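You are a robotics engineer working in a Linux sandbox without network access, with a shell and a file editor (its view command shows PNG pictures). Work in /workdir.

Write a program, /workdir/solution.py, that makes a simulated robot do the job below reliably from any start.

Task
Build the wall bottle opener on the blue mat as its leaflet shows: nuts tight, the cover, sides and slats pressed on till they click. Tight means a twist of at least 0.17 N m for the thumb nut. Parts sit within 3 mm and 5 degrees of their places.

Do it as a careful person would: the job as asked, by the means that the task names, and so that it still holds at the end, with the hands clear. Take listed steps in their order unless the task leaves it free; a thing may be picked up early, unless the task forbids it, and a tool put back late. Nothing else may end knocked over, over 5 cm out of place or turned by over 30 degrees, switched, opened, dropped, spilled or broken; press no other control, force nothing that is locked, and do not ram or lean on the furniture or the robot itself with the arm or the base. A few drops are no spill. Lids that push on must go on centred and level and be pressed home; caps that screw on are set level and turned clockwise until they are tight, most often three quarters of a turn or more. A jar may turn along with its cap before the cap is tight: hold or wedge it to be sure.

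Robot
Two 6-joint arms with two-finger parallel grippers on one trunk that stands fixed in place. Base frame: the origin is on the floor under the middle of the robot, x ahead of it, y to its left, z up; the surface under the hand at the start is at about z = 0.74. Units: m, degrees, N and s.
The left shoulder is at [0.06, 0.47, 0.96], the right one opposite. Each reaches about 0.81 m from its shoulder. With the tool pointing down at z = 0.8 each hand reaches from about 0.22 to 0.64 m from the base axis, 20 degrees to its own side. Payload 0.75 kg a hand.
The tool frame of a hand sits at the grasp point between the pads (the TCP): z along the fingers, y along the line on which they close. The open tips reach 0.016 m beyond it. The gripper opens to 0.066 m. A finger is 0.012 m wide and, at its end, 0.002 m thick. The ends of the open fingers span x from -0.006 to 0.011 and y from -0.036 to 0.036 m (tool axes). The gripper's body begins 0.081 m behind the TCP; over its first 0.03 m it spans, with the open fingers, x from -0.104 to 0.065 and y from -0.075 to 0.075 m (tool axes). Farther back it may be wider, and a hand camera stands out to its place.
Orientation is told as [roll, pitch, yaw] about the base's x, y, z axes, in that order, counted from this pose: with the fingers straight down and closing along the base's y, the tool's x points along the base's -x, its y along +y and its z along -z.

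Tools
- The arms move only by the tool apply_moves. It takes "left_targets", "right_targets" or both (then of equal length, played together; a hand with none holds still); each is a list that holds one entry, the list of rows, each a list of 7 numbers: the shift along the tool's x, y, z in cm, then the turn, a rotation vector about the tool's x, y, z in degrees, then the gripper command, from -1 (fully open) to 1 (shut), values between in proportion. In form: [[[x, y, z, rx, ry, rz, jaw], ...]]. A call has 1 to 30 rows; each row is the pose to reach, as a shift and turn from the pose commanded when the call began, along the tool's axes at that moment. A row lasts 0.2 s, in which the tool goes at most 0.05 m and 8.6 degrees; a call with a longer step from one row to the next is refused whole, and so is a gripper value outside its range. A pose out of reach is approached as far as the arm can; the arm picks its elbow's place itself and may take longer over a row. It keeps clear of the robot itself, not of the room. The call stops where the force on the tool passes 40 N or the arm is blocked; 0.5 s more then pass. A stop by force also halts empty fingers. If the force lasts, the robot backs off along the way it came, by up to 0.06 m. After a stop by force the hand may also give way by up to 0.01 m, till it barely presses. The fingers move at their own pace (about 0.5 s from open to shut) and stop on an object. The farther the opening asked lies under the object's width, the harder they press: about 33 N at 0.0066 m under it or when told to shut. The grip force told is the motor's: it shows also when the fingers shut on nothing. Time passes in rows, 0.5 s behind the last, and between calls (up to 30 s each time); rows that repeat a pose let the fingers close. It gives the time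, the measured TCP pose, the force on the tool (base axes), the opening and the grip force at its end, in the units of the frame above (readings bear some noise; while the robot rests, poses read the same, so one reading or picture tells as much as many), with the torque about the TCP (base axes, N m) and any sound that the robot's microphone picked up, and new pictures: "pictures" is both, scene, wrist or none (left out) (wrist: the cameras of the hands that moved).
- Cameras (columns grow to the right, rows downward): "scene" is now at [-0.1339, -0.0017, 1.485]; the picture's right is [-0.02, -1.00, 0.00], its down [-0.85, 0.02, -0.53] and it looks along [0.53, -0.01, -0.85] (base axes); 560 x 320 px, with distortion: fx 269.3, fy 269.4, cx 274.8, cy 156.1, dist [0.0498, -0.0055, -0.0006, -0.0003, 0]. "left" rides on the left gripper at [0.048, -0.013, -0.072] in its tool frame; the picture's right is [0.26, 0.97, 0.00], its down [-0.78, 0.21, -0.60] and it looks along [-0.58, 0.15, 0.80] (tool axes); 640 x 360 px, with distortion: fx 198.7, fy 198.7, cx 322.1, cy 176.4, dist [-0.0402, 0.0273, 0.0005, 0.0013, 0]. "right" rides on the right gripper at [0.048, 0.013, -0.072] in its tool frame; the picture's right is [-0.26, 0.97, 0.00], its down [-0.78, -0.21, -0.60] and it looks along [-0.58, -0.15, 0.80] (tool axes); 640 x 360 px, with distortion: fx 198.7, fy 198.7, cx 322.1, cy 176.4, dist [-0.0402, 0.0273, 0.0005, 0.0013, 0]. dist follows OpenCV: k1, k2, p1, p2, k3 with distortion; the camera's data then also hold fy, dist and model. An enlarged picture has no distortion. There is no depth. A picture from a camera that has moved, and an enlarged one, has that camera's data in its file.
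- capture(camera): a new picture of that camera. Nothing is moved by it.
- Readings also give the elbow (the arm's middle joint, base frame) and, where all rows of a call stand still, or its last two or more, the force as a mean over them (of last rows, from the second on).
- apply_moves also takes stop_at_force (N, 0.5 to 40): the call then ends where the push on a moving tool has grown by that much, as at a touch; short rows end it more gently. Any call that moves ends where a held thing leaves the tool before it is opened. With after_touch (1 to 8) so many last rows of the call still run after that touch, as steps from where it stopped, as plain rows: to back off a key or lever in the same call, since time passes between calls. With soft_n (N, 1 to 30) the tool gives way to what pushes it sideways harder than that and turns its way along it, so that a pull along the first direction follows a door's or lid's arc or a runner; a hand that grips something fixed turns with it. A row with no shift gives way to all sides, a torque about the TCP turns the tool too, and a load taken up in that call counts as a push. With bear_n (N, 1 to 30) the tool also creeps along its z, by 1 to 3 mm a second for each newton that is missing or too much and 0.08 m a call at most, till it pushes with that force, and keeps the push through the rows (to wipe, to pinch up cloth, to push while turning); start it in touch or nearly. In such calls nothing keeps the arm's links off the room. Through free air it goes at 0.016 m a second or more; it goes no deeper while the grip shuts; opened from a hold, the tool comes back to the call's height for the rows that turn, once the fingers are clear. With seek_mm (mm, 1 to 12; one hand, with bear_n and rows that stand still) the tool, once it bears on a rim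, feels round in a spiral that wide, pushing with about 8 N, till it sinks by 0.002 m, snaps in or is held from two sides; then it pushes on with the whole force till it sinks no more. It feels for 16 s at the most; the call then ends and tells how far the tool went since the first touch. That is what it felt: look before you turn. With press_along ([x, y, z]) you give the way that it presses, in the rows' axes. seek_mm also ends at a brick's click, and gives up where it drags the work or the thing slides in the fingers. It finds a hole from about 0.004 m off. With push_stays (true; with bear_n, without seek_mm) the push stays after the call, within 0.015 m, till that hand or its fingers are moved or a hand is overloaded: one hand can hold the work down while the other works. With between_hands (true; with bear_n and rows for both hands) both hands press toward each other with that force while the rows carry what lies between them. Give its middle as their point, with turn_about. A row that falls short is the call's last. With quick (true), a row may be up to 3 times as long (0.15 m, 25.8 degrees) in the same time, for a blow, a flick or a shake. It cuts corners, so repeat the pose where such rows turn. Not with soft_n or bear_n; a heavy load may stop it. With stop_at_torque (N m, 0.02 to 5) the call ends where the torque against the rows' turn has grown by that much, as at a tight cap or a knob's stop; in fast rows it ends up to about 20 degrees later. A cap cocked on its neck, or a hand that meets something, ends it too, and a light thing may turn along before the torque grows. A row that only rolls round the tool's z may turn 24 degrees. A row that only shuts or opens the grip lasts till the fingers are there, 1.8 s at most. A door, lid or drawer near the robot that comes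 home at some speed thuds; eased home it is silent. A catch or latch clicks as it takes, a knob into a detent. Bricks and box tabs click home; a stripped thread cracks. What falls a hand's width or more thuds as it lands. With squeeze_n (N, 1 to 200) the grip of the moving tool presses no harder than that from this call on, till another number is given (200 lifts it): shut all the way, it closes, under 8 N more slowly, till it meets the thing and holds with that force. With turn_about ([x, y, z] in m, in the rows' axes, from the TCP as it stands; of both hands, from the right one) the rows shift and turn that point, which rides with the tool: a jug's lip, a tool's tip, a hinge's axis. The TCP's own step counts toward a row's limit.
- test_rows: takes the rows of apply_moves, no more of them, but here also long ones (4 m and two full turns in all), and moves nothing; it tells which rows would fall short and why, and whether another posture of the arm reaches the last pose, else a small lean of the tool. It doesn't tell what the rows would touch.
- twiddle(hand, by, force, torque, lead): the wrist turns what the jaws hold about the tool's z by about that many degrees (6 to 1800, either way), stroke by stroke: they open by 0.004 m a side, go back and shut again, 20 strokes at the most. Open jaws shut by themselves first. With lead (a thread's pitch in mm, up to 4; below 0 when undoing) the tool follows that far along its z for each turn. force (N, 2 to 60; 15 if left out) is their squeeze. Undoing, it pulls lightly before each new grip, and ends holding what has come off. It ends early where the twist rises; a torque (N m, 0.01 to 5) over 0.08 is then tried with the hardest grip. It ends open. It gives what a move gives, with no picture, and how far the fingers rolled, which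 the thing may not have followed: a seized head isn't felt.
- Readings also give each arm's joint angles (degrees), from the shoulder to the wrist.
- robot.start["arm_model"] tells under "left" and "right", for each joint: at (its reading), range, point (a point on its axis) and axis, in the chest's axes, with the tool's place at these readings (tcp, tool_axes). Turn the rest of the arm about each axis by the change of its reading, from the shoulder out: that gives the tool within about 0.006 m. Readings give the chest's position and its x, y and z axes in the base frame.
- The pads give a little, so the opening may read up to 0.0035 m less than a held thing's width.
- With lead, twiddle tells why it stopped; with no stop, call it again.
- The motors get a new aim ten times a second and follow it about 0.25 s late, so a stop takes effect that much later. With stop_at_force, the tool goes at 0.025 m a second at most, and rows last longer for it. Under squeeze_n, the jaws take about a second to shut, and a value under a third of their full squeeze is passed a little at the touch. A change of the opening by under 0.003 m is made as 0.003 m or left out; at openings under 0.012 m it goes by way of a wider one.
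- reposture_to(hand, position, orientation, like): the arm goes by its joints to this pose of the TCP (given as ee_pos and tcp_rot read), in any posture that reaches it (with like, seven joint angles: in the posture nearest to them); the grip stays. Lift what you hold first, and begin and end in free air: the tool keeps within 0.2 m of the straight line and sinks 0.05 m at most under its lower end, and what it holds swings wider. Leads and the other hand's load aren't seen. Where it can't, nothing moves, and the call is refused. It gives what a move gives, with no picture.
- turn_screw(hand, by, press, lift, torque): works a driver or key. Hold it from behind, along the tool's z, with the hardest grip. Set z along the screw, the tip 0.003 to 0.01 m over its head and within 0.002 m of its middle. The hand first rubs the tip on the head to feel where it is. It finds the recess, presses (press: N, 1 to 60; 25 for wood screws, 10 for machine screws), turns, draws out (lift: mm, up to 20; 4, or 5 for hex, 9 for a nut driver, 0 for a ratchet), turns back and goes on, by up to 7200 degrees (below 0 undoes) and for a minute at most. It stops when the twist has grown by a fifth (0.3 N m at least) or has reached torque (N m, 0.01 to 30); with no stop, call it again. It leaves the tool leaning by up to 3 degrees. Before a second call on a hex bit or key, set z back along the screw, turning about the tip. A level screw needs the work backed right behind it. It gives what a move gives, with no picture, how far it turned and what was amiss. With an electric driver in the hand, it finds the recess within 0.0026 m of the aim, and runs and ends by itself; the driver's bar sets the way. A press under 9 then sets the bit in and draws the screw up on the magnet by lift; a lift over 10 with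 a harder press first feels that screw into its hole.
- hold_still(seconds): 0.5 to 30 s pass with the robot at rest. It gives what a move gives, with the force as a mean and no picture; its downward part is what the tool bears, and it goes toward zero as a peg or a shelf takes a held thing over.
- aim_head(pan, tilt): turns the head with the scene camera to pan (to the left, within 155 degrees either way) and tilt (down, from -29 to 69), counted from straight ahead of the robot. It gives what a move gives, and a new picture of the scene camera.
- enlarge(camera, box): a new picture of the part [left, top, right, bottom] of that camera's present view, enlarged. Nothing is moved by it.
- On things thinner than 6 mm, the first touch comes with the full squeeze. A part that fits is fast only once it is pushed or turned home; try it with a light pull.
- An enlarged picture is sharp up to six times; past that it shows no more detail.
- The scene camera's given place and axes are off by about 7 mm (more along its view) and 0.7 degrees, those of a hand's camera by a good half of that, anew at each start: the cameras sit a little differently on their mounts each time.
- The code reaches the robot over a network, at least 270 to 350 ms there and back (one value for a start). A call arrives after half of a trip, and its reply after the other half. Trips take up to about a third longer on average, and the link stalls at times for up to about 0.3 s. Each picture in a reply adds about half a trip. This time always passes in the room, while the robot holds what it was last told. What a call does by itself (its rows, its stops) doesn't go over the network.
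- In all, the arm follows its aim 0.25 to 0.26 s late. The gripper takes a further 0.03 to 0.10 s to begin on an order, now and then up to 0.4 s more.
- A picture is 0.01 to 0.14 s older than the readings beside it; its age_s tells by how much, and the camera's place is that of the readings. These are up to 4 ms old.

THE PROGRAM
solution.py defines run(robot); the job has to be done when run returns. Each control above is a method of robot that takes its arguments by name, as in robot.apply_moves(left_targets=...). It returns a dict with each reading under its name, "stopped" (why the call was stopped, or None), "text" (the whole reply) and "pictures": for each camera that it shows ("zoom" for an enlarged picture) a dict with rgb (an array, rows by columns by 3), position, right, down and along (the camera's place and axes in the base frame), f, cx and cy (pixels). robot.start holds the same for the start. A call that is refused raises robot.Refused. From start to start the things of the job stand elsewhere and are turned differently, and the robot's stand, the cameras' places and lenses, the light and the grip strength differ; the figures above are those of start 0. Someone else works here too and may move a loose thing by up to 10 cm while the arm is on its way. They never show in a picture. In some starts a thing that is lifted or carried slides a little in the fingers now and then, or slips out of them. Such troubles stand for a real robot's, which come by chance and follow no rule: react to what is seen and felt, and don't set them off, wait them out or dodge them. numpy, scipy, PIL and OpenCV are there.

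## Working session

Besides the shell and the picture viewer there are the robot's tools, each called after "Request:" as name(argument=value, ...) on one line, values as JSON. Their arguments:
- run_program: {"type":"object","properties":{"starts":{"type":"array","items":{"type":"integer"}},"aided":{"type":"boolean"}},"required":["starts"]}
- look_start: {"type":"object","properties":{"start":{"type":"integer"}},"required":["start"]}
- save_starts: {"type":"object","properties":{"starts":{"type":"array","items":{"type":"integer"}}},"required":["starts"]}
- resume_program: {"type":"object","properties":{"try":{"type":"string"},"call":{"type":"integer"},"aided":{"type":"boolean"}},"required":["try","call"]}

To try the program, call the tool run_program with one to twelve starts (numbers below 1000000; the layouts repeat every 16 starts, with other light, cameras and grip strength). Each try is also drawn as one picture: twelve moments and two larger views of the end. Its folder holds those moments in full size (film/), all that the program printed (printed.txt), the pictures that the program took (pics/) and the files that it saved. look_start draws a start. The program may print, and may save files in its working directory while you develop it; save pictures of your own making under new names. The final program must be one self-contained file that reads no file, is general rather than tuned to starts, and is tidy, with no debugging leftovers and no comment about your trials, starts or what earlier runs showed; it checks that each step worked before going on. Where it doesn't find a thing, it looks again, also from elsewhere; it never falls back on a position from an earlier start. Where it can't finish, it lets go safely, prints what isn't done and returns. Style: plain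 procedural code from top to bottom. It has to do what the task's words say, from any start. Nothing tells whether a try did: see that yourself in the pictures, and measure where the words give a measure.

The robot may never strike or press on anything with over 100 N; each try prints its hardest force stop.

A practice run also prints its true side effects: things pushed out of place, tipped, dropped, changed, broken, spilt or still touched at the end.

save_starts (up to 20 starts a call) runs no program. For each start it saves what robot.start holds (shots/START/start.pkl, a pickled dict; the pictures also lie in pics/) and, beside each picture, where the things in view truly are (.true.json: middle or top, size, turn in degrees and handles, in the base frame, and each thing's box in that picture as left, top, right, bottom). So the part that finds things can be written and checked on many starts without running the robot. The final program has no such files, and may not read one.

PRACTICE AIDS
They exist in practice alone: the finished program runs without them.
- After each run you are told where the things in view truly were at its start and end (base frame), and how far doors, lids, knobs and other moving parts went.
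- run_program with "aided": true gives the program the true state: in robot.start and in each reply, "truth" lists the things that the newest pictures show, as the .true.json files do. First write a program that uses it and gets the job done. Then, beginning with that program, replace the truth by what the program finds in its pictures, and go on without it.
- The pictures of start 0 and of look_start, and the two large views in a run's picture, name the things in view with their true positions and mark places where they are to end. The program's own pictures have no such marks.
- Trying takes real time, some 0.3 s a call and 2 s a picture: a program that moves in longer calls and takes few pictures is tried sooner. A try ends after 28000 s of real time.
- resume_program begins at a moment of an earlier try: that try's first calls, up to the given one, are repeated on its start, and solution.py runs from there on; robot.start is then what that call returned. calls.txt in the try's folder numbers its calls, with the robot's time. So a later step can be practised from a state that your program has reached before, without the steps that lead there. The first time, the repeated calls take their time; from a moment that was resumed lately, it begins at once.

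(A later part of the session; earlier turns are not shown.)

```bash
cd /workdir; cat src/e_plan.py
```

```text
# ---------------------------------------------------------------- planning grasps and ways

# Boxes round the right gripper's body in the tool's frame; the left one is its mirror image.
GRIPPER_BOXES = [(-28, 28, -75, 75, -112, -83), (-104, -28, -25, 25, -130, -83), (-28, 28, -32, 32, -200, -112),
                 (36, 60, 1, 25, -92, -68), (28, 64, -8, 32, -104, -84)]
ARM_RADIUS = 0.034
LEANS, ALL_LEANS = np.arange(-35, 66, 5) * DEG, np.arange(-180, 180, 5) * DEG
TURNS = range(0, 360, 10)
# Grasps of each part: places of the fingertips' middle (mm), turns of the closing line (degrees)
# and the width between the fingers (mm).
GRASPS = {
    'plinth': ([(x, 0, z) for x in range(-54, 55, 9) for z in (4, 7)], (0, 180), 52),
    'opener': ([(x, 0, z) for x in range(-48, 49, 8) for z in (2, 4.5)], (0, 180), 42),
    'nut': ([(0, 0, 12)], TURNS, 23.6),
    'slug': ([(0, 0, 12)], TURNS, 20),
    'cover': ([(0, 0, 11)], TURNS, 36),
    'bottom': ([(x, 0, 30) for x in range(-24, 25, 8)], (0, 180), 8),
    'side': ([(x, 0, 34) for x in range(-36, 37, 9)], (0, 180), 12),
    'slat': ([(0, y, z) for y in range(-30, 31, 10) for z in (3, 7)], (90, 270), 34),
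}
# How far over its place a part is let go where the fingers can't follow it all the way.
DROP = {'plinth': 0.005, 'opener': 0.007, 'slug': 0.004}
HOVER = 0.035
STROKE_OPENING, RIM_OPENING = 0.034, 0.031
KNOB = UP * 0.0145
# Grasps by which the board is dragged: a point on it, turns of the closing line and the width there.
HANDLES = {'inner stud': ((-0.045, 0, 0.033), TURNS, 0.0056), 'outer stud': ((-0.135, 0, 0.033), TURNS, 0.0056),
           'plinth': ((-0.1, 0, 0.028), (0, 180), 0.052), 'bottom': ((0.147, 0, 0.033), (90, 270), 0.008)}
# How far from the board's middle the mat's friction acts.
FRICTION_RADIUS = 0.15
# The cost above which a move isn't tried, and the cost of one more move.
COST_LIMIT, DETOUR = 14.0, 2.5


def things(job, *but):
    """Everything that stands on the table and whose place is known."""
    bodies = [job['bench'], job['surroundings'], job['board'], *[part for part in job['parts'] if part['state'] != 'held']]
    return [body for body in bodies if not any(body is other for other in but)]


def assembly(job):
    return [job['board'], *[part for part in job['parts'] if part['state'] == 'set']]


def surface_points(low, high, gap):
    axes = [np.linspace(a, b, int((b - a) / gap) + 2) for a, b in zip(low, high)]
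    points = np.stack(np.meshgrid(*axes), -1).reshape(-1, 3)
    return points[((points == low) | (points == high)).any(1)]


def gripper_points(hand, opening):
    """Points on the fingers and on the gripper's body, in the tool's frame."""
    tip, root = np.array(FINGER_HULLS[0]).reshape(2, 4, 3)
    rings = [tip + share * (root - tip) for share in np.linspace(0, 1, 9) ** 1.5]
    finger = np.vstack([*rings, *[(ring[:2] + ring[2:]) / 2 for ring in rings], FINGER_HULLS[1]]) * MM + (0, opening / 2, 0)
    body = np.vstack([surface_points(box[0::2], box[1::2], 22) for box in GRIPPER_BOXES]) * MM
    return np.vstack([finger, finger * (1, -1, 1)]), body * (1, -1 if hand == 'left' else 1, 1)


def placed(frames, points):
    return points @ np.swapaxes(frames[..., :3, :3], -1, -2) + frames[..., None, :3, 3]


def clearance(arm, grips, opening, obstacles, load=None):
    """The room left round the fingers, and round the rest of the arm, at each of these poses."""
    fingers, body = gripper_points(arm['hand'], opening)
    if load is not None:
        fingers = np.vstack([fingers, load])
    elbow = arm_at(arm['hand'], joints_for(arm, grips))[1]
    wrist = grips[:, :3, 3] - HAND * grips[:, :3, 2]
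    forearm = wrist[:, None] + np.linspace(0, 1, 10)[:, None] * (elbow - wrist)[:, None]
    rest = np.minimum(distance(placed(grips, body), obstacles, 0.03).min(1), distance(forearm, obstacles).min(1) - ARM_RADIUS)
    return distance(placed(grips, fingers), obstacles, 0.03).min(1), rest


def hand_pose(point, turn, lean, roll=0.0):
    """The tool's pose with its fingertips round a point. A lean above zero lowers the camera; a roll lowers one finger."""
    axes = about(2, turn) @ about(0, roll) @ DOWN @ about(1, -lean)
    return pose(axes, point - axes @ TIP)


def backed(grips, way):
    """The fingers' poses drawn back by this way, as nearly straight up as their faces allow."""
    up = UP - grips[..., :3, 1] * grips[..., 2:3, 1]
    return pose(place=way * up / np.linalg.norm(up, axis=-1, keepdims=True)) @ grips


def off_trunk(grips):
    body = grips[..., :3, 3] - 0.087 * grips[..., :3, 2]
    return (body[..., 0] > 0.262) | (body[..., 2] > 0.9)


def reach_costs(arm, grips):
    margin = np.minimum(*[joint_margin(joints_for(arm, raised(grips, height))) for height in (0, HOVER)])
    allowed = (margin > 0) & off_trunk(grips) & (grips[..., 2, 2] < -0.3)
    return np.where(allowed, 5 * np.exp(-np.abs(margin) / (5 * DEG)) + 8 * grips[..., 2, 1] ** 2, np.inf)


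def room_costs(arm, grips, opening, obstacles):
    fingers, rest = clearance(arm, np.vstack([grips, raised(grips, HOVER)]), opening, obstacles)
    room = np.minimum(fingers, rest / 2 - 0.001).reshape(2, -1).min(0)
    return np.where(room > 0, 5 * np.exp(-np.abs(room) / 0.002), np.inf)


def lean_cost(lean):
    return ((lean / DEG - 20) / 25) ** 2


def cheapest(arm, awkward, stages, limit):
    """The best row of poses, with one pose out of each stage's row: its cost and those poses.

    A stage is an array of rows of poses, the fingers' opening and the obstacles. Room is checked only
    for the leaders.
    """
    costs = [reach_costs(arm, stage[0]) for stage in stages]
    checked = [cost == np.inf for cost in costs]
    while True:
        total = awkward + sum(cost.min(1) for cost in costs)
        leaders = np.argsort(total)[:6]
        if total[leaders[0]] >= limit:
            return np.inf, None
        picks = [(leaders[0], cost[leaders[0]].argmin()) for cost in costs]
        if all(done[pick] for done, pick in zip(checked, picks)):
            return total[leaders[0]], [stage[0][pick] for stage, pick in zip(stages, picks)]
        for (poses, opening, obstacles), cost, done in zip(stages, costs, checked):
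            todo = np.zeros(cost.shape, bool)
            todo[leaders[:, None], np.argsort(cost[leaders], kind='stable')[:, :3]] = True
            todo &= ~done
            if todo.any():
                cost[todo] += room_costs(arm, poses[todo], opening, obstacles)
                done |= todo


def open_for(width):
    return min(FULL_OPENING, width + 0.014)


def grasp_families(part):
    """Sets of grasps of a part, each with its rows of poses that hold it alike, their costs, and the width between the fingers.

    A fallen round part may be approached from any side, or be taken by its ends.
    """
    points, turns, width = GRASPS[part['kind']]
    fallen = part['kind'] in ROUND and not upright(part['pose'])
    rows = list(itertools.product(points, [turns] if part['kind'] in ROUND else [[turn] for turn in turns], ALL_LEANS if fallen else LEANS))
    grasps = np.array([hand_pose(np.array(point) * MM, np.array(row) * DEG, lean) for point, row, lean in rows])
    if not fallen:
        costs = [lean_cost(lean) + (np.hypot(*point[:2]) / 28) ** 2 + 0.5 * (point[2] - points[0][2]) for point, _, lean in rows]
        return [(grasps, np.array(costs), width * MM)]
    middle = part['shape']['middle']
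    by_ends = np.array([hand_pose(middle, np.array(turns) * DEG, 0, roll * DEG) for roll in (90, -90)])
    return [(grasps, np.zeros(len(rows)), width * MM), (by_ends, np.ones(2), 2 * middle[2])]


def plan_transfer(job, part, goal, obstacles, drop=0.0, limit=COST_LIMIT):
    """The cheapest way for one hand to take a part to a goal among these obstacles; or None.

    Where room is short, the wide open fingers take a round part off their middle and draw it in.
    """
    kind, best = part['kind'], None
    ends = np.array([goal @ flat(0, 0, 0, turn * DEG) for turn in range(0, 360, 360 if kind in ROUND else SYMMETRY[kind])])
    for grasps, awkward, width in grasp_families(part):
        awkward = awkward + CHANCE.uniform(0, min(job['failures'], 3), len(awkward))
        setting = (raised(ends @ grasps, drop), width + 0.008, obstacles)
        spare = (FULL_OPENING - width) / 2 - 0.004
        for aside, arm in itertools.product((0, spare, -spare) if kind in ROUND else (0,), job['arms']):
            opening = open_for(width + 2 * abs(aside))
            taking = (part['pose'] @ grasps @ flat(0, aside, 0), opening, things(job, part))
            cost, poses = cheapest(arm, awkward + 4 * (aside != 0), [taking, setting], limit)
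            if poses is not None:
                grasp, limit = invert(part['pose']) @ poses[0], cost
                best = {'cost': cost, 'arm': arm, 'part': part, 'grasp': grasp, 'width': width, 'opening': opening,
                        'goal': raised(poses[1], -drop) @ flat(0, aside, 0) @ invert(grasp)}
    return best


def handles(job):
    """Where the fingers can hold the board as far as it is built."""
    kinds = [body['kind'] for body in assembly(job)]
    return [HANDLES[kind] for kind in ('plinth', 'bottom') if kind in kinds] or [HANDLES['inner stud'], HANDLES['outer stud']]


def dragged(job, point, shift):
    """The board's pose after one of its points was dragged along the table by this shift."""
    frame, step = job['board']['pose'], np.r_[shift[:2], 0] / 4
    for _ in range(4):
        lever = frame[:3, :3] @ (point[0], point[1], 0)
        turn = np.cross(lever, step) / (FRICTION_RADIUS ** 2 + lever @ lever)
        frame = twisted(frame, np.r_[step, turn], frame[:3, 3] + lever)
    return frame


def with_board_at(job, frame):
    """The job as it will be with the board at this pose."""
    change, built = frame @ invert(job['board']['pose']), [id(body) for body in assembly(job)]
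    parts = [dict(part, pose=change @ part['pose']) if id(part) in built else part for part in job['parts']]
    return dict(job, board=dict(job['board'], pose=frame), parts=parts)


def has_room(job, goal):
    """Whether the board can slide to this pose: on the mat for the most part, and clear of the tray and the loose parts."""
    board = job['board']
    now, then = [carry(invert(job['bench']['pose']) @ frame, board['shape']['corners'][:8])[:, :2] for frame in (board['pose'], goal)]
    inside = (then >= np.minimum(now.min(0), (-0.091, -0.232))) & (then <= np.maximum(now.max(0), (0.115, 0.232)))
    loose = [carry(part['pose'], surface_points(*part['shape']['solids'][0][1:], 0.01)) for part in job['parts'] if part['state'] == 'loose']
    way = [dict(board, pose=frame) for frame in between(board['pose'], goal, 0.01)]
    return inside.all() and not (loose and distance(np.vstack(loose), way).min() < 0.004)


def plan_slide(job, handle, goal, limit=COST_LIMIT):
    """The cheapest way to drag the board to this pose by a handle; or None."""
    (point, turns, width), board, best = handle, job['board'], None
    rows = list(itertools.product(turns, LEANS))
    grasps = np.array([[hand_pose(np.array(point), turn * DEG, lean)] for turn, lean in rows])
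    stages = [(frame @ grasps, open_for(width), things(with_board_at(job, frame))) for frame in (board['pose'], goal)]
    for arm in job['arms']:
        cost, poses = cheapest(arm, np.array([lean_cost(lean) for _, lean in rows]), stages, limit)
        if poses is not None:
            grasp, limit = invert(board['pose']) @ poses[0], cost
            best = {'move': 'slide', 'cost': cost, 'arm': arm, 'part': board, 'grasp': grasp, 'width': width,
                    'opening': open_for(width), 'goal': goal}
    return best


def plan_centring(job):
    """The slide that brings the board nearest to lying straight on the mat's middle; None if none helps much."""
    board, corners = job['board'], job['board']['shape']['corners'][:8]
    across = invert(job['bench']['pose']) @ board['pose']
    centred = job['bench']['pose'] @ flat(0, 0, 0.002, np.sign(across[1, 0]) * np.pi / 2)

    def astray(frame):
        return np.sqrt(((carry(frame, corners) - carry(centred, corners)) ** 2).sum(1).mean())
    best, least = None, astray(board['pose']) - 0.004
    for handle, share in itertools.product(handles(job), (1, 0.5)):
        point = np.array(handle[0])
        goal = dragged(job, point, share * (carry(centred, point) - carry(board['pose'], point)))
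        plan = astray(goal) < least and has_room(job, goal) and plan_slide(job, handle, goal, COST_LIMIT / 2)
        if plan:
            best, least = plan, astray(goal)
    return best


def rests(job, part):
    """Free places where the part can be put down."""
    if part['kind'] in ROUND:
        spots = [('board', flat(u, 0, 0.02)) for u in (0.06, 0.085, 0.11)]
        spots += [('bench', flat(x, -0.232, 0)) for x in np.arange(-0.24, 0.05, 0.04)]
        spots += [('bench', flat(x, y, 0.004)) for x in (-0.22, -0.13) for y in (-0.1, 0.08, 0.145)]
    elif part['kind'] in SLOTTED:
        spots = [('bench', slot) for slot in SLOTS]
    else:
        yaws = np.array({'slat': [0], 'plinth': [90], 'opener': [90, -90]}[part['kind']]) * DEG
        spots = [('bench', flat(x, 0.145, 0.012, yaw)) for x in (-0.22, -0.175, -0.13) for yaw in yaws]
        spots += [('bench', flat(-0.175, y, 0.012, yaw + np.pi / 2)) for y in (-0.175, -0.14, -0.105) for yaw in yaws]
    others = [body for body in things(job, part) if body['kind'] in GRASPS]
    points = surface_points(part['shape']['corners'].min(0), part['shape']['corners'].max(0), 0.01)
    frames = [job[body]['pose'] @ spot for body, spot in spots]
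    return [frame for frame in frames if distance(carry(frame, points), others).min() > 0.012
            and all(size(frame[:3, 3] - blocked) > 0.01 for blocked in job['blocked rests'])]


def plan_fit(job, part, place, limit):
    """The next move that brings a part to its place: straight there, or first to a rest from where a
    hand can do that better. None if there is none within the limit."""
    goal, drop = job['board']['pose'] @ place, DROP.get(part['kind'], 0)
    without = dict(job, parts=[other for other in job['parts'] if other is not part])
    best = plan_transfer(job, part, goal, things(without), drop, limit)
    if best is not None:
        best, limit = dict(best, move='fit'), best['cost']
    for rest in rests(job, part) if limit > DETOUR else []:
        then = plan_transfer(without, dict(part, pose=rest), goal, things(without), drop, limit - DETOUR)
        plan = then and plan_transfer(job, part, rest, things(without), 0, 2 * (limit - DETOUR - then['cost']))
        if plan is not None:
            limit = DETOUR + then['cost'] + plan['cost'] / 2
            best = dict(plan, move='rest', cost=limit)
    return best


def plan_righting(job, part):
    """The next move that helps to stand a fallen round part up; or None.

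    From its head it is laid on its side. From its side it is stood up, or else laid where that can be done.
    """
    without = dict(job, parts=[other for other in job['parts'] if other is not part])
    obstacles, stands, best, limit = things(without), rests(job, part), None, 2.5 * COST_LIMIT
    sides = [(flat(*rest[:3, 3], yaw * DEG) @ lying(part['kind'], 90), rest) for rest in stands[:6] for yaw in range(0, 360, 30)]
    on_head = part['pose'][2, 2] < -0.5
    for goal, stand in [(rest, None) for rest in stands if not on_head] + sides:
        extra = 0 if stand is None else 2 * DETOUR
        if stand is not None and limit > extra:
            then = plan_transfer(without, dict(part, pose=goal), stand, obstacles, 0, min(limit - extra, 2 * DETOUR))
            extra += then['cost'] if then else 2 * DETOUR if on_head else np.inf
        plan = limit > extra and plan_transfer(job, part, goal, obstacles, 0, limit - extra)
        if plan:
            best, limit = dict(plan, move='rest'), plan['cost'] + extra
    return best


def rim_grasps(job, arm, nut, guesses):
    """Poses that hold a nut's knob with one finger lower than the other, and the least margin that each leaves.

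    A guess is a turn, a lean, a roll, and a shift of the fingers along their x and their z.
    """
    centre = carry(nut['pose'], KNOB)
    grips = hand_pose(centre, *guesses.T[:3]) @ pose(place=np.insert(guesses[:, 3:], 1, 0, axis=1))
    level = grips[:, :3, 1] * (1, 1, 0)
    rim = 0.0118 * level / np.linalg.norm(level, axis=1, keepdims=True)
    flanks = np.stack([side * rim + height * UP for side in (1, -1) for height in np.linspace(-0.0065, 0.0065, 5)], 1)
    across, _, along = placed(invert(grips), centre + flanks).T
    on_pads = np.minimum(0.016 - along, 0.006 + 0.2 * (0.016 - along) - np.abs(across)).reshape(2, 5, -1).max(1).min(0)
    both = np.array([grips, backed(grips, HOVER)])
    margins = np.minimum(on_pads, (joint_margin(joints_for(arm, both)).min(0) / DEG + 2.3) * 0.003)
    near = margins > -0.002
    fingers, rest = clearance(arm, both[:, near].reshape(-1, 4, 4), RIM_OPENING, things(job, nut))
    margins[near] = np.minimum(margins[near], np.minimum(2 * fingers + 0.003, rest / 2 + 0.005).reshape(2, -1).min(0))
    return grips, np.where(near, margins, -1)


def plan_fetch(job, nut):
    """A way to bring a nut that no level grasp reaches to a rest, with one finger lower than the other; or None."""
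    best, least = None, 0
    for arm, side in itertools.product(job['arms'], (1, -1)):
        low = np.array([0, -60 * DEG, (26 * side - 16) * DEG, -0.005, -0.004])
        high = np.array([360 * DEG, 65 * DEG, (26 * side + 16) * DEG, 0.005, 0.01])
        guesses = CHANCE.uniform(low, high, (20000, 5))
        for scatter in (6, 4, 3, 2, 1, 1):
            guesses = guesses[np.argsort(-rim_grasps(job, arm, nut, guesses)[1])[:25]]
            near = CHANCE.normal(np.repeat(guesses, 16, axis=0), scatter * np.array([DEG, DEG, DEG, 0.3 * MM, 0.3 * MM]))
            guesses = np.vstack([guesses, np.clip(near, low, high)])
        grips, margins = rim_grasps(job, arm, nut, guesses)
        grasp, roll = invert(nut['pose']) @ grips[margins.argmax()], abs(guesses[margins.argmax(), 2])
        width = 0.0236 * np.cos(roll) + 0.013 * np.sin(roll)
        rest = best_rest(arm, dict(nut, grip=invert(grasp), width=width), rests(job, nut), things(job, nut))
        if margins.max() > least and rest is not None:
            least = margins.max()
            best = {'move': 'rest', 'cost': least, 'arm': arm, 'part': nut, 'grasp': grasp, 'width': width,
                    'opening': RIM_OPENING, 'goal': rest, 'any hold': True}
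    return best


def plan_step(job, kind, place):
    """The next move toward this step; or None. Where the place is hard to reach, it slides the board.

    Of two nuts the harder one is fetched first, while there is more room round it. A part that lies
    in the way at the place goes before any other.
    """
    parts = []
    for part in job['parts']:
        if part['kind'] == kind and part['state'] == 'loose':
            reached = plan_transfer(job, part, part['pose'], things(job, part), 0, 1.6 * COST_LIMIT)
            if kind in ROUND and not upright(part['pose']):
                if reached and (plan := plan_righting(job, part)):
                    return plan
            elif reached:
                parts.append(part)
            elif kind == 'nut' and (plan := plan_fetch(job, part)):
                return plan
    spot = carry(job['board']['pose'] @ place, SHAPES[kind]['middle'])
    parts = [part for part in parts if size(middle_of(part) - spot) < 0.04] or parts
    plans = sorted(filter(None, (plan_fit(job, part, place, COST_LIMIT) for part in parts)), key=lambda plan: plan['cost'])
    if kind == 'nut' and plans and not job['failures']:
        return next((plan for plan in plans if plan['part'].get('came from') is not None), plans[-1])
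    best, limit = (plans[0], plans[0]['cost']) if plans else (None, COST_LIMIT)
    shifts = itertools.product((-0.04, -0.033, -0.026, -0.018, -0.01, 0), (0, -0.02, 0.02, -0.04, 0.04, -0.06, 0.06))
    for shift, handle, part in itertools.product(sorted(shifts, key=size)[1:], handles(job), parts):
        extra, goal = 1.6 * DETOUR + size(shift) / 0.03, dragged(job, handle[0], np.array(shift))
        plan = limit > extra and has_room(job, goal) and plan_slide(job, handle, goal, 4 * (limit - extra))
        then = plan and plan_fit(with_board_at(job, goal), part, place, limit - extra - plan['cost'] / 4)
        if then:
            best, limit = plan, extra + then['cost'] + plan['cost'] / 4
    return best or plan_centring(job)


def best_rest(arm, part, places, obstacles):
    """The one of these places at which a hand can best put down a part that it holds; or None."""
    turns = np.arange(0, 360, SYMMETRY[part['kind']]) * DEG
    grips = np.reshape([place @ flat(0, 0, 0, turns) @ invert(part['grip']) for place in places], (-1, len(turns), 4, 4))
    far = np.array([size(place[:3, 3] - part['pose'][:3, 3]) for place in places]) / 0.15
    for spare, limit in ((0.024, COST_LIMIT), (0.008, 3 * COST_LIMIT)):
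        poses = places and cheapest(arm, far, [(raised(grips, 0.002), part['width'] + spare, obstacles)], limit)[1]
        if poses:
            return raised(poses[0], -0.002) @ part['grip']
    return None


def plan_touch(job, point):
    """The arm and the pose with which shut fingertips come best to this point; or None."""
    leans = LEANS[np.abs(LEANS) < 36 * DEG]
    grips = np.array([hand_pose(point, np.array(TURNS) * DEG, lean) for lean in leans])
    plans = [(*cheapest(arm, (leans / (15 * DEG)) ** 2, [(grips, 0, things(job))], COST_LIMIT), arm) for arm in job['arms']]
    _, poses, arm = min(plans, key=lambda plan: plan[0])
    return poses and (arm, poses[0])


def nut_centre(job, nut):
    return carry(job['board']['pose'] @ nut['place'], UP * 0.016)


def plan_stroke(job, nut):
    """The arm, the turns and the lean of a long and easy clockwise stroke round a nut on its stud; or None."""
    turns, best, limit = -np.array(TURNS) * DEG, None, COST_LIMIT
    for arm, lean in itertools.product(job['arms'], LEANS[LEANS > 0]):
        grips = hand_pose(nut_centre(job, nut), turns, lean)
        costs = reach_costs(arm, grips) + lean_cost(lean)
        some = costs < limit
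        if some.any():
            costs[some] += room_costs(arm, grips[some], STROKE_OPENING, things(job, nut))
        joints = joints_for(arm, grips)
        costs[np.abs(joints - np.roll(joints, 1, axis=0)).max(1) > 40 * DEG] = np.inf
        for first, span in itertools.product(range(len(grips)), (3, 6, 9, 12, 15)):
            cost = costs[(first + np.arange(span + 1)) % len(grips)].max() + 30 / span
            if cost < limit:
                best, limit = (arm, turns[first] - np.arange(0, 10 * span + 1, 7.5) * DEG, lean), cost
    return best


def stretch(arm, first, last):
    """Closely spaced joint readings from first to last, without the first."""
    twist = difference(*arm_at(arm['hand'], np.array([first, last]))[0])
    count = int(np.ceil(max(size(twist[:3]) / 0.025, np.abs(last - first).max() / (5 * DEG))))
    return np.linspace(first, last, count + 1)[1:]


def plan_way(job, arm, goal):
    """Joint readings that lead to the goal's clear of everything, round one corner near each end; or None."""
    ends = np.array([arm['joints'], goal])
    load = None if arm['held'] is None else carry(arm['held']['grip'], arm['held']['shape']['corners'])

    def room_at(path):
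        grips = true_tool(arm, path, arm['error']) @ arm['fingers']
        room = np.minimum(*clearance(arm, grips, arm['opening'], things(job), load))
        return np.where(off_trunk(grips), room, -1), grips[:, :3, 3]
    end_rooms, end_places = room_at(ends)

    def lack(first, last):
        """By how much the way misses the room that is asked, which grows with the distance from both ends."""
        path = stretch(arm, first, last)
        if not len(path):
            return 0
        rooms, places = room_at(path)
        asked = (0.8 * end_rooms + 0.15 * np.linalg.norm(places[:, None] - end_places, axis=2)).min(1)
        return max(0, (np.minimum(asked, 0.022) - rooms).max()) if rooms.min() > min(0, end_rooms.min() - 0.001) else 1
    lifts = np.array([(0, -lift - fold, fold, 0, 0, 0) for fold in (0, 12, 30) for lift in (0, 4, 8, 13, 20, 28)])
    swerves = CHANCE.normal((0, -20, 8, 0, 0, 0), (12, 12, 18, 20, 20, 25), (40, 6))
    best, least = None, 0.008
    for shifts, count in ((lifts[:1], 1), (lifts, 40), (swerves, 80)):
        corners = []
        for end in ends:
            low, high = np.minimum(JOINT_RANGE[0] + 2 * DEG, end), np.maximum(JOINT_RANGE[1] - 2 * DEG, end)
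            corners.append([(lack(corner, end), corner) for corner in np.clip(end + shifts * DEG, low, high)])
        pairs = [(max(a[0], b[0]), size(a[1] - ends[0]) + size(b[1] - ends[1]), a[1], b[1]) for a, b in itertools.product(*corners)]
        for worst, _, first, last in sorted(pairs, key=lambda pair: pair[0] * 300 + pair[1])[:count]:
            worst = worst if worst >= least else max(worst, lack(first, last))
            if worst < least:
                least = worst
                best = np.vstack([stretch(arm, *part) for part in ((ends[0], first), (first, last), (last, goal))] + [goal])
            if least == 0:
                return best
    return best
```

```bash
cd /workdir; cat src/f_look.py src/h_run.py
```

```text
# ---------------------------------------------------------------- looking

GOOD_MATCH = 0.5


def enlarged(robot, camera, box):
    return picture_of(robot.enlarge(camera=camera, box=[int(round(side)) for side in box])['pictures']['zoom'])


def overview(job, area):
    """A sharp picture of the scene camera that shows these points."""
    robot = job['robot']
    wide = picture_of(robot.capture(camera='scene')['pictures']['scene'])
    limit = np.array(wide['image'].shape[1::-1])
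    pixels = np.clip(project(wide, area)[0], 0, limit)
    tile = limit // 4
    low, high = np.minimum(pixels.min(0), limit - tile), np.maximum(pixels.max(0) - tile, 0)
    counts = np.ceil(np.maximum(high - low, 0) / (tile - 4)).astype(int) + 1
    starts = itertools.product(*[np.linspace(a, b, count).round() for a, b, count in zip(low, high, counts)])
    picture = joined([enlarged(robot, 'scene', (*start, *(start + tile))) for start in starts])
    picture['pose'] = job['scene fix'] @ picture['pose']
    return picture


def hand_pictures(arm, points=None):
    """A picture of the hand's camera, and an enlarged one round the points, at their likely true poses."""
    robot, hand = arm['robot'], arm['hand']
    pictures = [picture_of(robot.capture(camera=hand)['pictures'][hand])]
    age_errors(arm)

    def correct(picture):
        arm['joints'] = joints_at(hand, picture['pose'] @ invert(arm['mount']))
        picture['pose'] = true_tool(arm, arm['joints'], arm['error']) @ arm['mount']
    correct(pictures[0])
    if points is not None:
        limit = np.array(pictures[0]['image'].shape[1::-1])
        pixels = project(pictures[0], points)[0]
        span = limit * np.clip(((np.ptp(pixels, axis=0) + 24) / limit).max(), 0.25, 0.55)
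        start = np.clip((pixels.min(0) + pixels.max(0) - span) / 2, 0, limit - span)
        pictures.append(enlarged(robot, hand, (*start, *(start + span))))
        correct(pictures[1])
    return pictures


def fingers_of(arm):
    return {'kind': 'fingers', 'shape': finger_shape(arm['gap'] + 0.002 * (arm['held'] is not None)), 'pose': grip_pose(arm)}


def measure_fingers(arm):
    """Finds where the fingers truly are before the hand's camera."""
    twists = spread(0.005, 0.005, 0.004, 0.004)
    for opening in (0.034, 0.014):
        set_opening(arm, opening)
        pictures = hand_pictures(arm, carry(grip_pose(arm), np.array([(-0.01, -0.03, 0.02), (0.015, 0.03, -0.025)])))
        for picture in pictures:
            picture['pose'] = arm['mount']
        fingers = dict(fingers_of(arm), pose=arm['fingers'])
        group = mover([fingers], twists, arm['mount'][:3, 3])
        rough_fit(pictures[0], [fingers], [], group)
        fine_fit(pictures[:1], [fingers], [], [group])
        fine_fit(pictures, [fingers], [], [group])
        arm['fingers'], twists = fingers['pose'], twists @ np.linalg.cholesky(group['doubt']) * 2
    set_opening(arm, FULL_OPENING)


def grip_doubt(arm, scale):
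    """How a part can sit askew between the fingers: mostly along their faces."""
    axes = grip_pose(arm)[:3, :3]
    sizes = np.array([scale, 0.3 * MM, scale, 0.7 * DEG, scale / MM * 1.5 * DEG, 0.7 * DEG])
    return np.kron(np.eye(2), axes) * sizes


def sits_well(body):
    return body['seen'] < 25 or body['match'] > GOOD_MATCH


def fit_afresh(pictures, body, screens, starts, twists, pivot):
    """Moves a body to the best of its fits from several starts, each a pose and a deduction from its match."""
    trials = []
    for frame, deduction in starts:
        trial = dict(body, pose=frame)
        group = mover([trial], twists, pivot)
        rough_fit(pictures[0], [trial], screens, group, False)
        fine_fit(pictures[:1], [trial], screens, [group])
        fine_fit(pictures, [trial], screens, [group], FINER)
        trials.append((trial['match'] - deduction, trial['pose']))
    body['pose'] = max(trials, key=lambda trial: trial[0])[1]


def fit_grip(pictures, arm, fingers, screens):
    """Finds the held part anew, however it has turned or slid between the fingers."""
    part, tip, closing = arm['held'], carry(fingers['pose'], TIP), fingers['pose'][:3, 1]
    sideways = np.cross(closing, UP)
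    twists = [np.r_[0, 0, 0, closing * angle] for angle in range(-24, 25, 8)]
    twists += [np.r_[-UP * sink, closing * angle] for angle in (-10, 0, 10) for sink in (5, 10, 15)]
    twists += [np.r_[sideways * slide, 0, 0, 0] for slide in (-12, -6, 6, 12)]
    twists += [np.r_[0, 0, 0, sideways * angle] for angle in (-26, -13, 13, 26) if part['kind'] in ROUND]
    starts = [(twisted(part['pose'], twist * np.repeat((MM, DEG), 3), tip), 0.003 * size(twist)) for twist in twists]
    fit_afresh(pictures, part, screens, starts, grip_doubt(arm, 0.003), tip)


def fit_fallen(pictures, part, screens):
    """Finds a round part anew near its place, however it is tipped."""
    middle = middle_of(part)
    spot = (*middle[:2], resting_height(screens, part['kind'], middle[None])[0])
    starts = [(flat(*spot, yaw) @ lying(part['kind'], tipped), 0.06 + 0.16 * (tipped > 0)) for tipped in range(0, 181, 30)
              for yaw in np.linspace(0, 2 * np.pi, 1 + int(14 * np.sin(tipped * DEG)), endpoint=False)]
    fit_afresh(pictures, part, screens, [(part['pose'], 0), *starts], spread(0.005, 0.002, 6 * DEG, 8 * DEG), middle)


def fit_view(job, arm, pictures, fingers, still, target, leeway, first):
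    """Fits the camera, the board, the loose things and the held part to the pictures of a hand's camera.

    A rough search comes first: for the camera by all that stands still, for the board apart from that, or for neither.
    """
    wide, held, screens = pictures[0], arm['held'], [fingers, job['surroundings']]
    carried, built, afresh = [] if held is None else [held], assembly(job), leeway > 1 and first == 'together'
    loose = [body for body in still if body.get('state') == 'loose']
    camera = tool_mover(arm, [*pictures, fingers, *carried], 0.2 * (leeway - 1))
    stir = 0.003 * leeway if job['board']['stirred'] else 0.0008 * leeway ** 1.5
    groups = [camera, mover(built, spread(stir, 0.0002, 0.05 * DEG, 6 * stir))]
    if first == 'together':
        rough_fit(wide, still, screens + carried, camera)
    if first == 'apart':
        rough_fit(wide, [job['bench'], *loose], screens + carried + built, camera)
        rough_fit(wide, built, screens + carried + loose, groups[1])
    for body in loose:
        if body is target:
            others = screens + [other for other in still if other is not body]
            if afresh and body['kind'] in ROUND:
                fit_fallen(pictures, body, others)
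            groups.append(mover([body], leeway * spread(0.003, 0.0005 + body['askew'] * body['shape']['radius'], body['askew'], 1.5 * DEG), middle_of(body)))
            rough_fit(wide, [body], others, groups[-1])
        else:
            groups.append(mover([body], spread(0.0015, 0.0004, 0, 0.7 * DEG)))
    if target is not None and target.get('state') == 'set':
        groups.append(mover([target], spread(0.0004, target['lift'] / 2 + 0.001, DEG, 0.3 * DEG), middle_of(target)))
        if target['lift']:
            rough_fit(wide, [target], screens + [other for other in still if other is not target], groups[-1])
    for body in carried:
        if afresh:
            fit_grip(pictures, arm, fingers, screens)
        groups.append(mover([body], grip_doubt(arm, 0.002), carry(fingers['pose'], TIP)))
        rough_fit(wide, [body], screens, groups[-1])
    fine_fit(pictures[:1], still + carried, screens, groups)
    return fine_fit(pictures, still + carried, screens, groups, FINER)[0], camera


def look(job, arm, target=None, close=True):
    """Takes pictures with the hand's camera and brings all that is known up to them.

    What doesn't fit stays as it was. Returns the wide picture if the board, the held part and the
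    target all fit; else None.
    """
    held = arm['held']
    if held is not None:
        held['pose'] = grip_pose(arm) @ held['grip']
    wanted = [body for body in (held, target) if body is not None]
    points = carry(wanted[0]['pose'], wanted[0]['shape']['corners']) if wanted and close else None
    if close and held is not None:
        points = np.vstack([points, points - UP * 0.02])
    pictures = hand_pictures(arm, points)
    wide, fingers = pictures[0], fingers_of(arm)
    if held is not None:
        held['pose'] = fingers['pose'] @ held['grip']
    still = [body for body in things(job, job['surroundings'])
             if body['shape']['radius'] > 0.1 or in_frame(wide, *project(wide, middle_of(body)), -40)]
    members = [*pictures, fingers, *things(job), *wanted]
    for body in members:
        body.update(seen=0, match=0)
    before, fits = [dict(body) for body in members], []
    for leeway, first in ((1, 'together'), (1, 'neither'), (1, 'apart'), (3, 'together'), (3, 'apart')):
        match, camera = fit_view(job, arm, pictures, fingers, still, target, leeway, first)
        sound = match > GOOD_MATCH and (sits_well(job['board']) or match > 0.65 and job['board']['match'] > 0.3)
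        good = sound and all(body['seen'] >= 25 and sits_well(body) for body in wanted)
        moved = camera['twists'] @ camera['moved']
        fits.append((good, sound, match - 0.01 * leeway - 3 * size(moved[:3]), camera, [dict(body) for body in members]))
        for body, old in zip(members, before):
            body['pose'] = old['pose']
        enough = 0.72 if size(moved[3:]) < 1.5 * DEG else 0.82
        if good and sits_well(job['board']) and match > enough and all(body['match'] > 0.7 for body in wanted):
            break
    good, sound, match, camera, fitted = max(fits, key=lambda fit: fit[:3])
    for body, new in zip(members, fitted):
        body.update(seen=new['seen'], match=new['match'])
    job['debug'] = (pictures, [body for body in things(job, job['surroundings'])], fitted, members, match, camera, len(fits), good)
    if not sound:
        return None
    learn_errors(arm, camera)
    for body, new in zip(members, fitted):
        if 'image' in body or body.get('state') != 'loose' and body is not held or sits_well(body):
            body['pose'] = new['pose']
    job['board']['stirred'] &= job['board']['seen'] < 25
    if held is not None and sits_well(held):
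        held['grip'] = invert(fingers['pose']) @ held['pose']
    return wide if good else None


# ---------------------------------------------------------------- the job

# The leaflet's steps: the part, and its place on the board (mm and degrees).
STEPS = [(kind, flat(u * MM, v * MM, z * MM, yaw * DEG)) for kind, u, v, z, yaw in (
    ('plinth', -90, 0, 20, 0), ('opener', -90, 0, 30, 0), ('nut', -135, 0, 35, 0), ('nut', -45, 0, 35, 0),
    ('slug', 16, 0, 20, 0), ('cover', 16, 0, 20, 0), ('bottom', 147.15, 0, 12, 90),
    ('side', 108, 43, 10.6, 0), ('side', 108, -43, 10.6, 0), ('slat', 137, 0, 62.6, 0), ('slat', 79, 0, 62.6, 0))]


def do_step(job, kind, place):
    """Brings a part of this kind to its place, making up for what goes wrong. Returns whether that step is done."""
    job['failures'] = 0
    for _ in range(40):
        plan = plan_step(job, kind, place)
        job['log']('PLAN', kind, plan and (plan['move'], plan['arm']['hand'], round(float(plan['cost']), 1), round(-np.arcsin(plan['grasp'][2, 0]) / DEG), np.round(carry(plan['grasp'], TIP) * 1e3)))
        arm, part, worked = None, None, False
        if plan is None:
            useless = [body for body in job['parts'] if body['kind'] == kind and body['state'] == 'loose']
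            job['sought in vain'] = [(kind, middle_of(body)) for body in useless] * 2
        elif plan['move'] == 'slide':
            worked = slide_board(job, plan)
        else:
            arm, part = plan['arm'], plan['part']
            part['place'] = invert(job['board']['pose']) @ plan['goal']
            if pick_up(job, plan):
                worked = put_down(job, arm, plan['goal']) if plan['move'] == 'rest' else fit_part(job, arm)
            if worked and plan['move'] == 'fit':
                return kind != 'nut' or any(screw_tight(job, part) for _ in range(2))
            worked |= 'outdated' in plan
        if not worked:
            job['log']('FAILED', kind)
            job['failures'] += 1 if plan else 3
            known = arm is not None and arm['held'] is not None and free_hand(job, arm)
            if job['failures'] > 17:
                break
            survey(job, None if known else part)
    return False


def centre_board(job):
    """Slides the board back to the mat's middle as far as it has left that."""
    for _ in range(4):
        plan = plan_centring(job)
        if plan is None:
            return
        if not slide_board(job, plan):
            survey(job)


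def steps_for(job):
    """The leaflet's steps, with the side that is farther from the robot before the other."""
    steps = list(STEPS)
    steps[7:9] = sorted(steps[7:9], key=lambda step: -(job['board']['pose'] @ step[1])[0, 3])
    return steps


def make_job(robot):
    return {'robot': robot, 'arms': [make_arm(robot, hand) for hand in HANDS], 'scene fix': np.eye(4), 'parts': [],
            'sought in vain': [], 'blocked rests': [], 'failures': 0}


def run(robot):
    job = make_job(robot)
    left = list(STEPS)
    try:
        if not get_ready(job):
            print('Nothing is done: the board and the mat were not found.')
            return
        left = steps_for(job)
        while left and do_step(job, *left[0]):
            left.pop(0)
            if len(left) in (3, 0):
                centre_board(job)
    except robot.Refused as refusal:
        print('The robot refused a call:', refusal)
    try:
        for arm in job['arms']:
            if arm['held'] is not None:
                free_hand(job, arm)
            go_home(job, arm)
    except robot.Refused as refusal:
        print('The hands could not be taken clear:', refusal)
    print('Not done: ' + ', '.join(kind for kind, _ in left) if left else 'The bottle opener is built.')
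```

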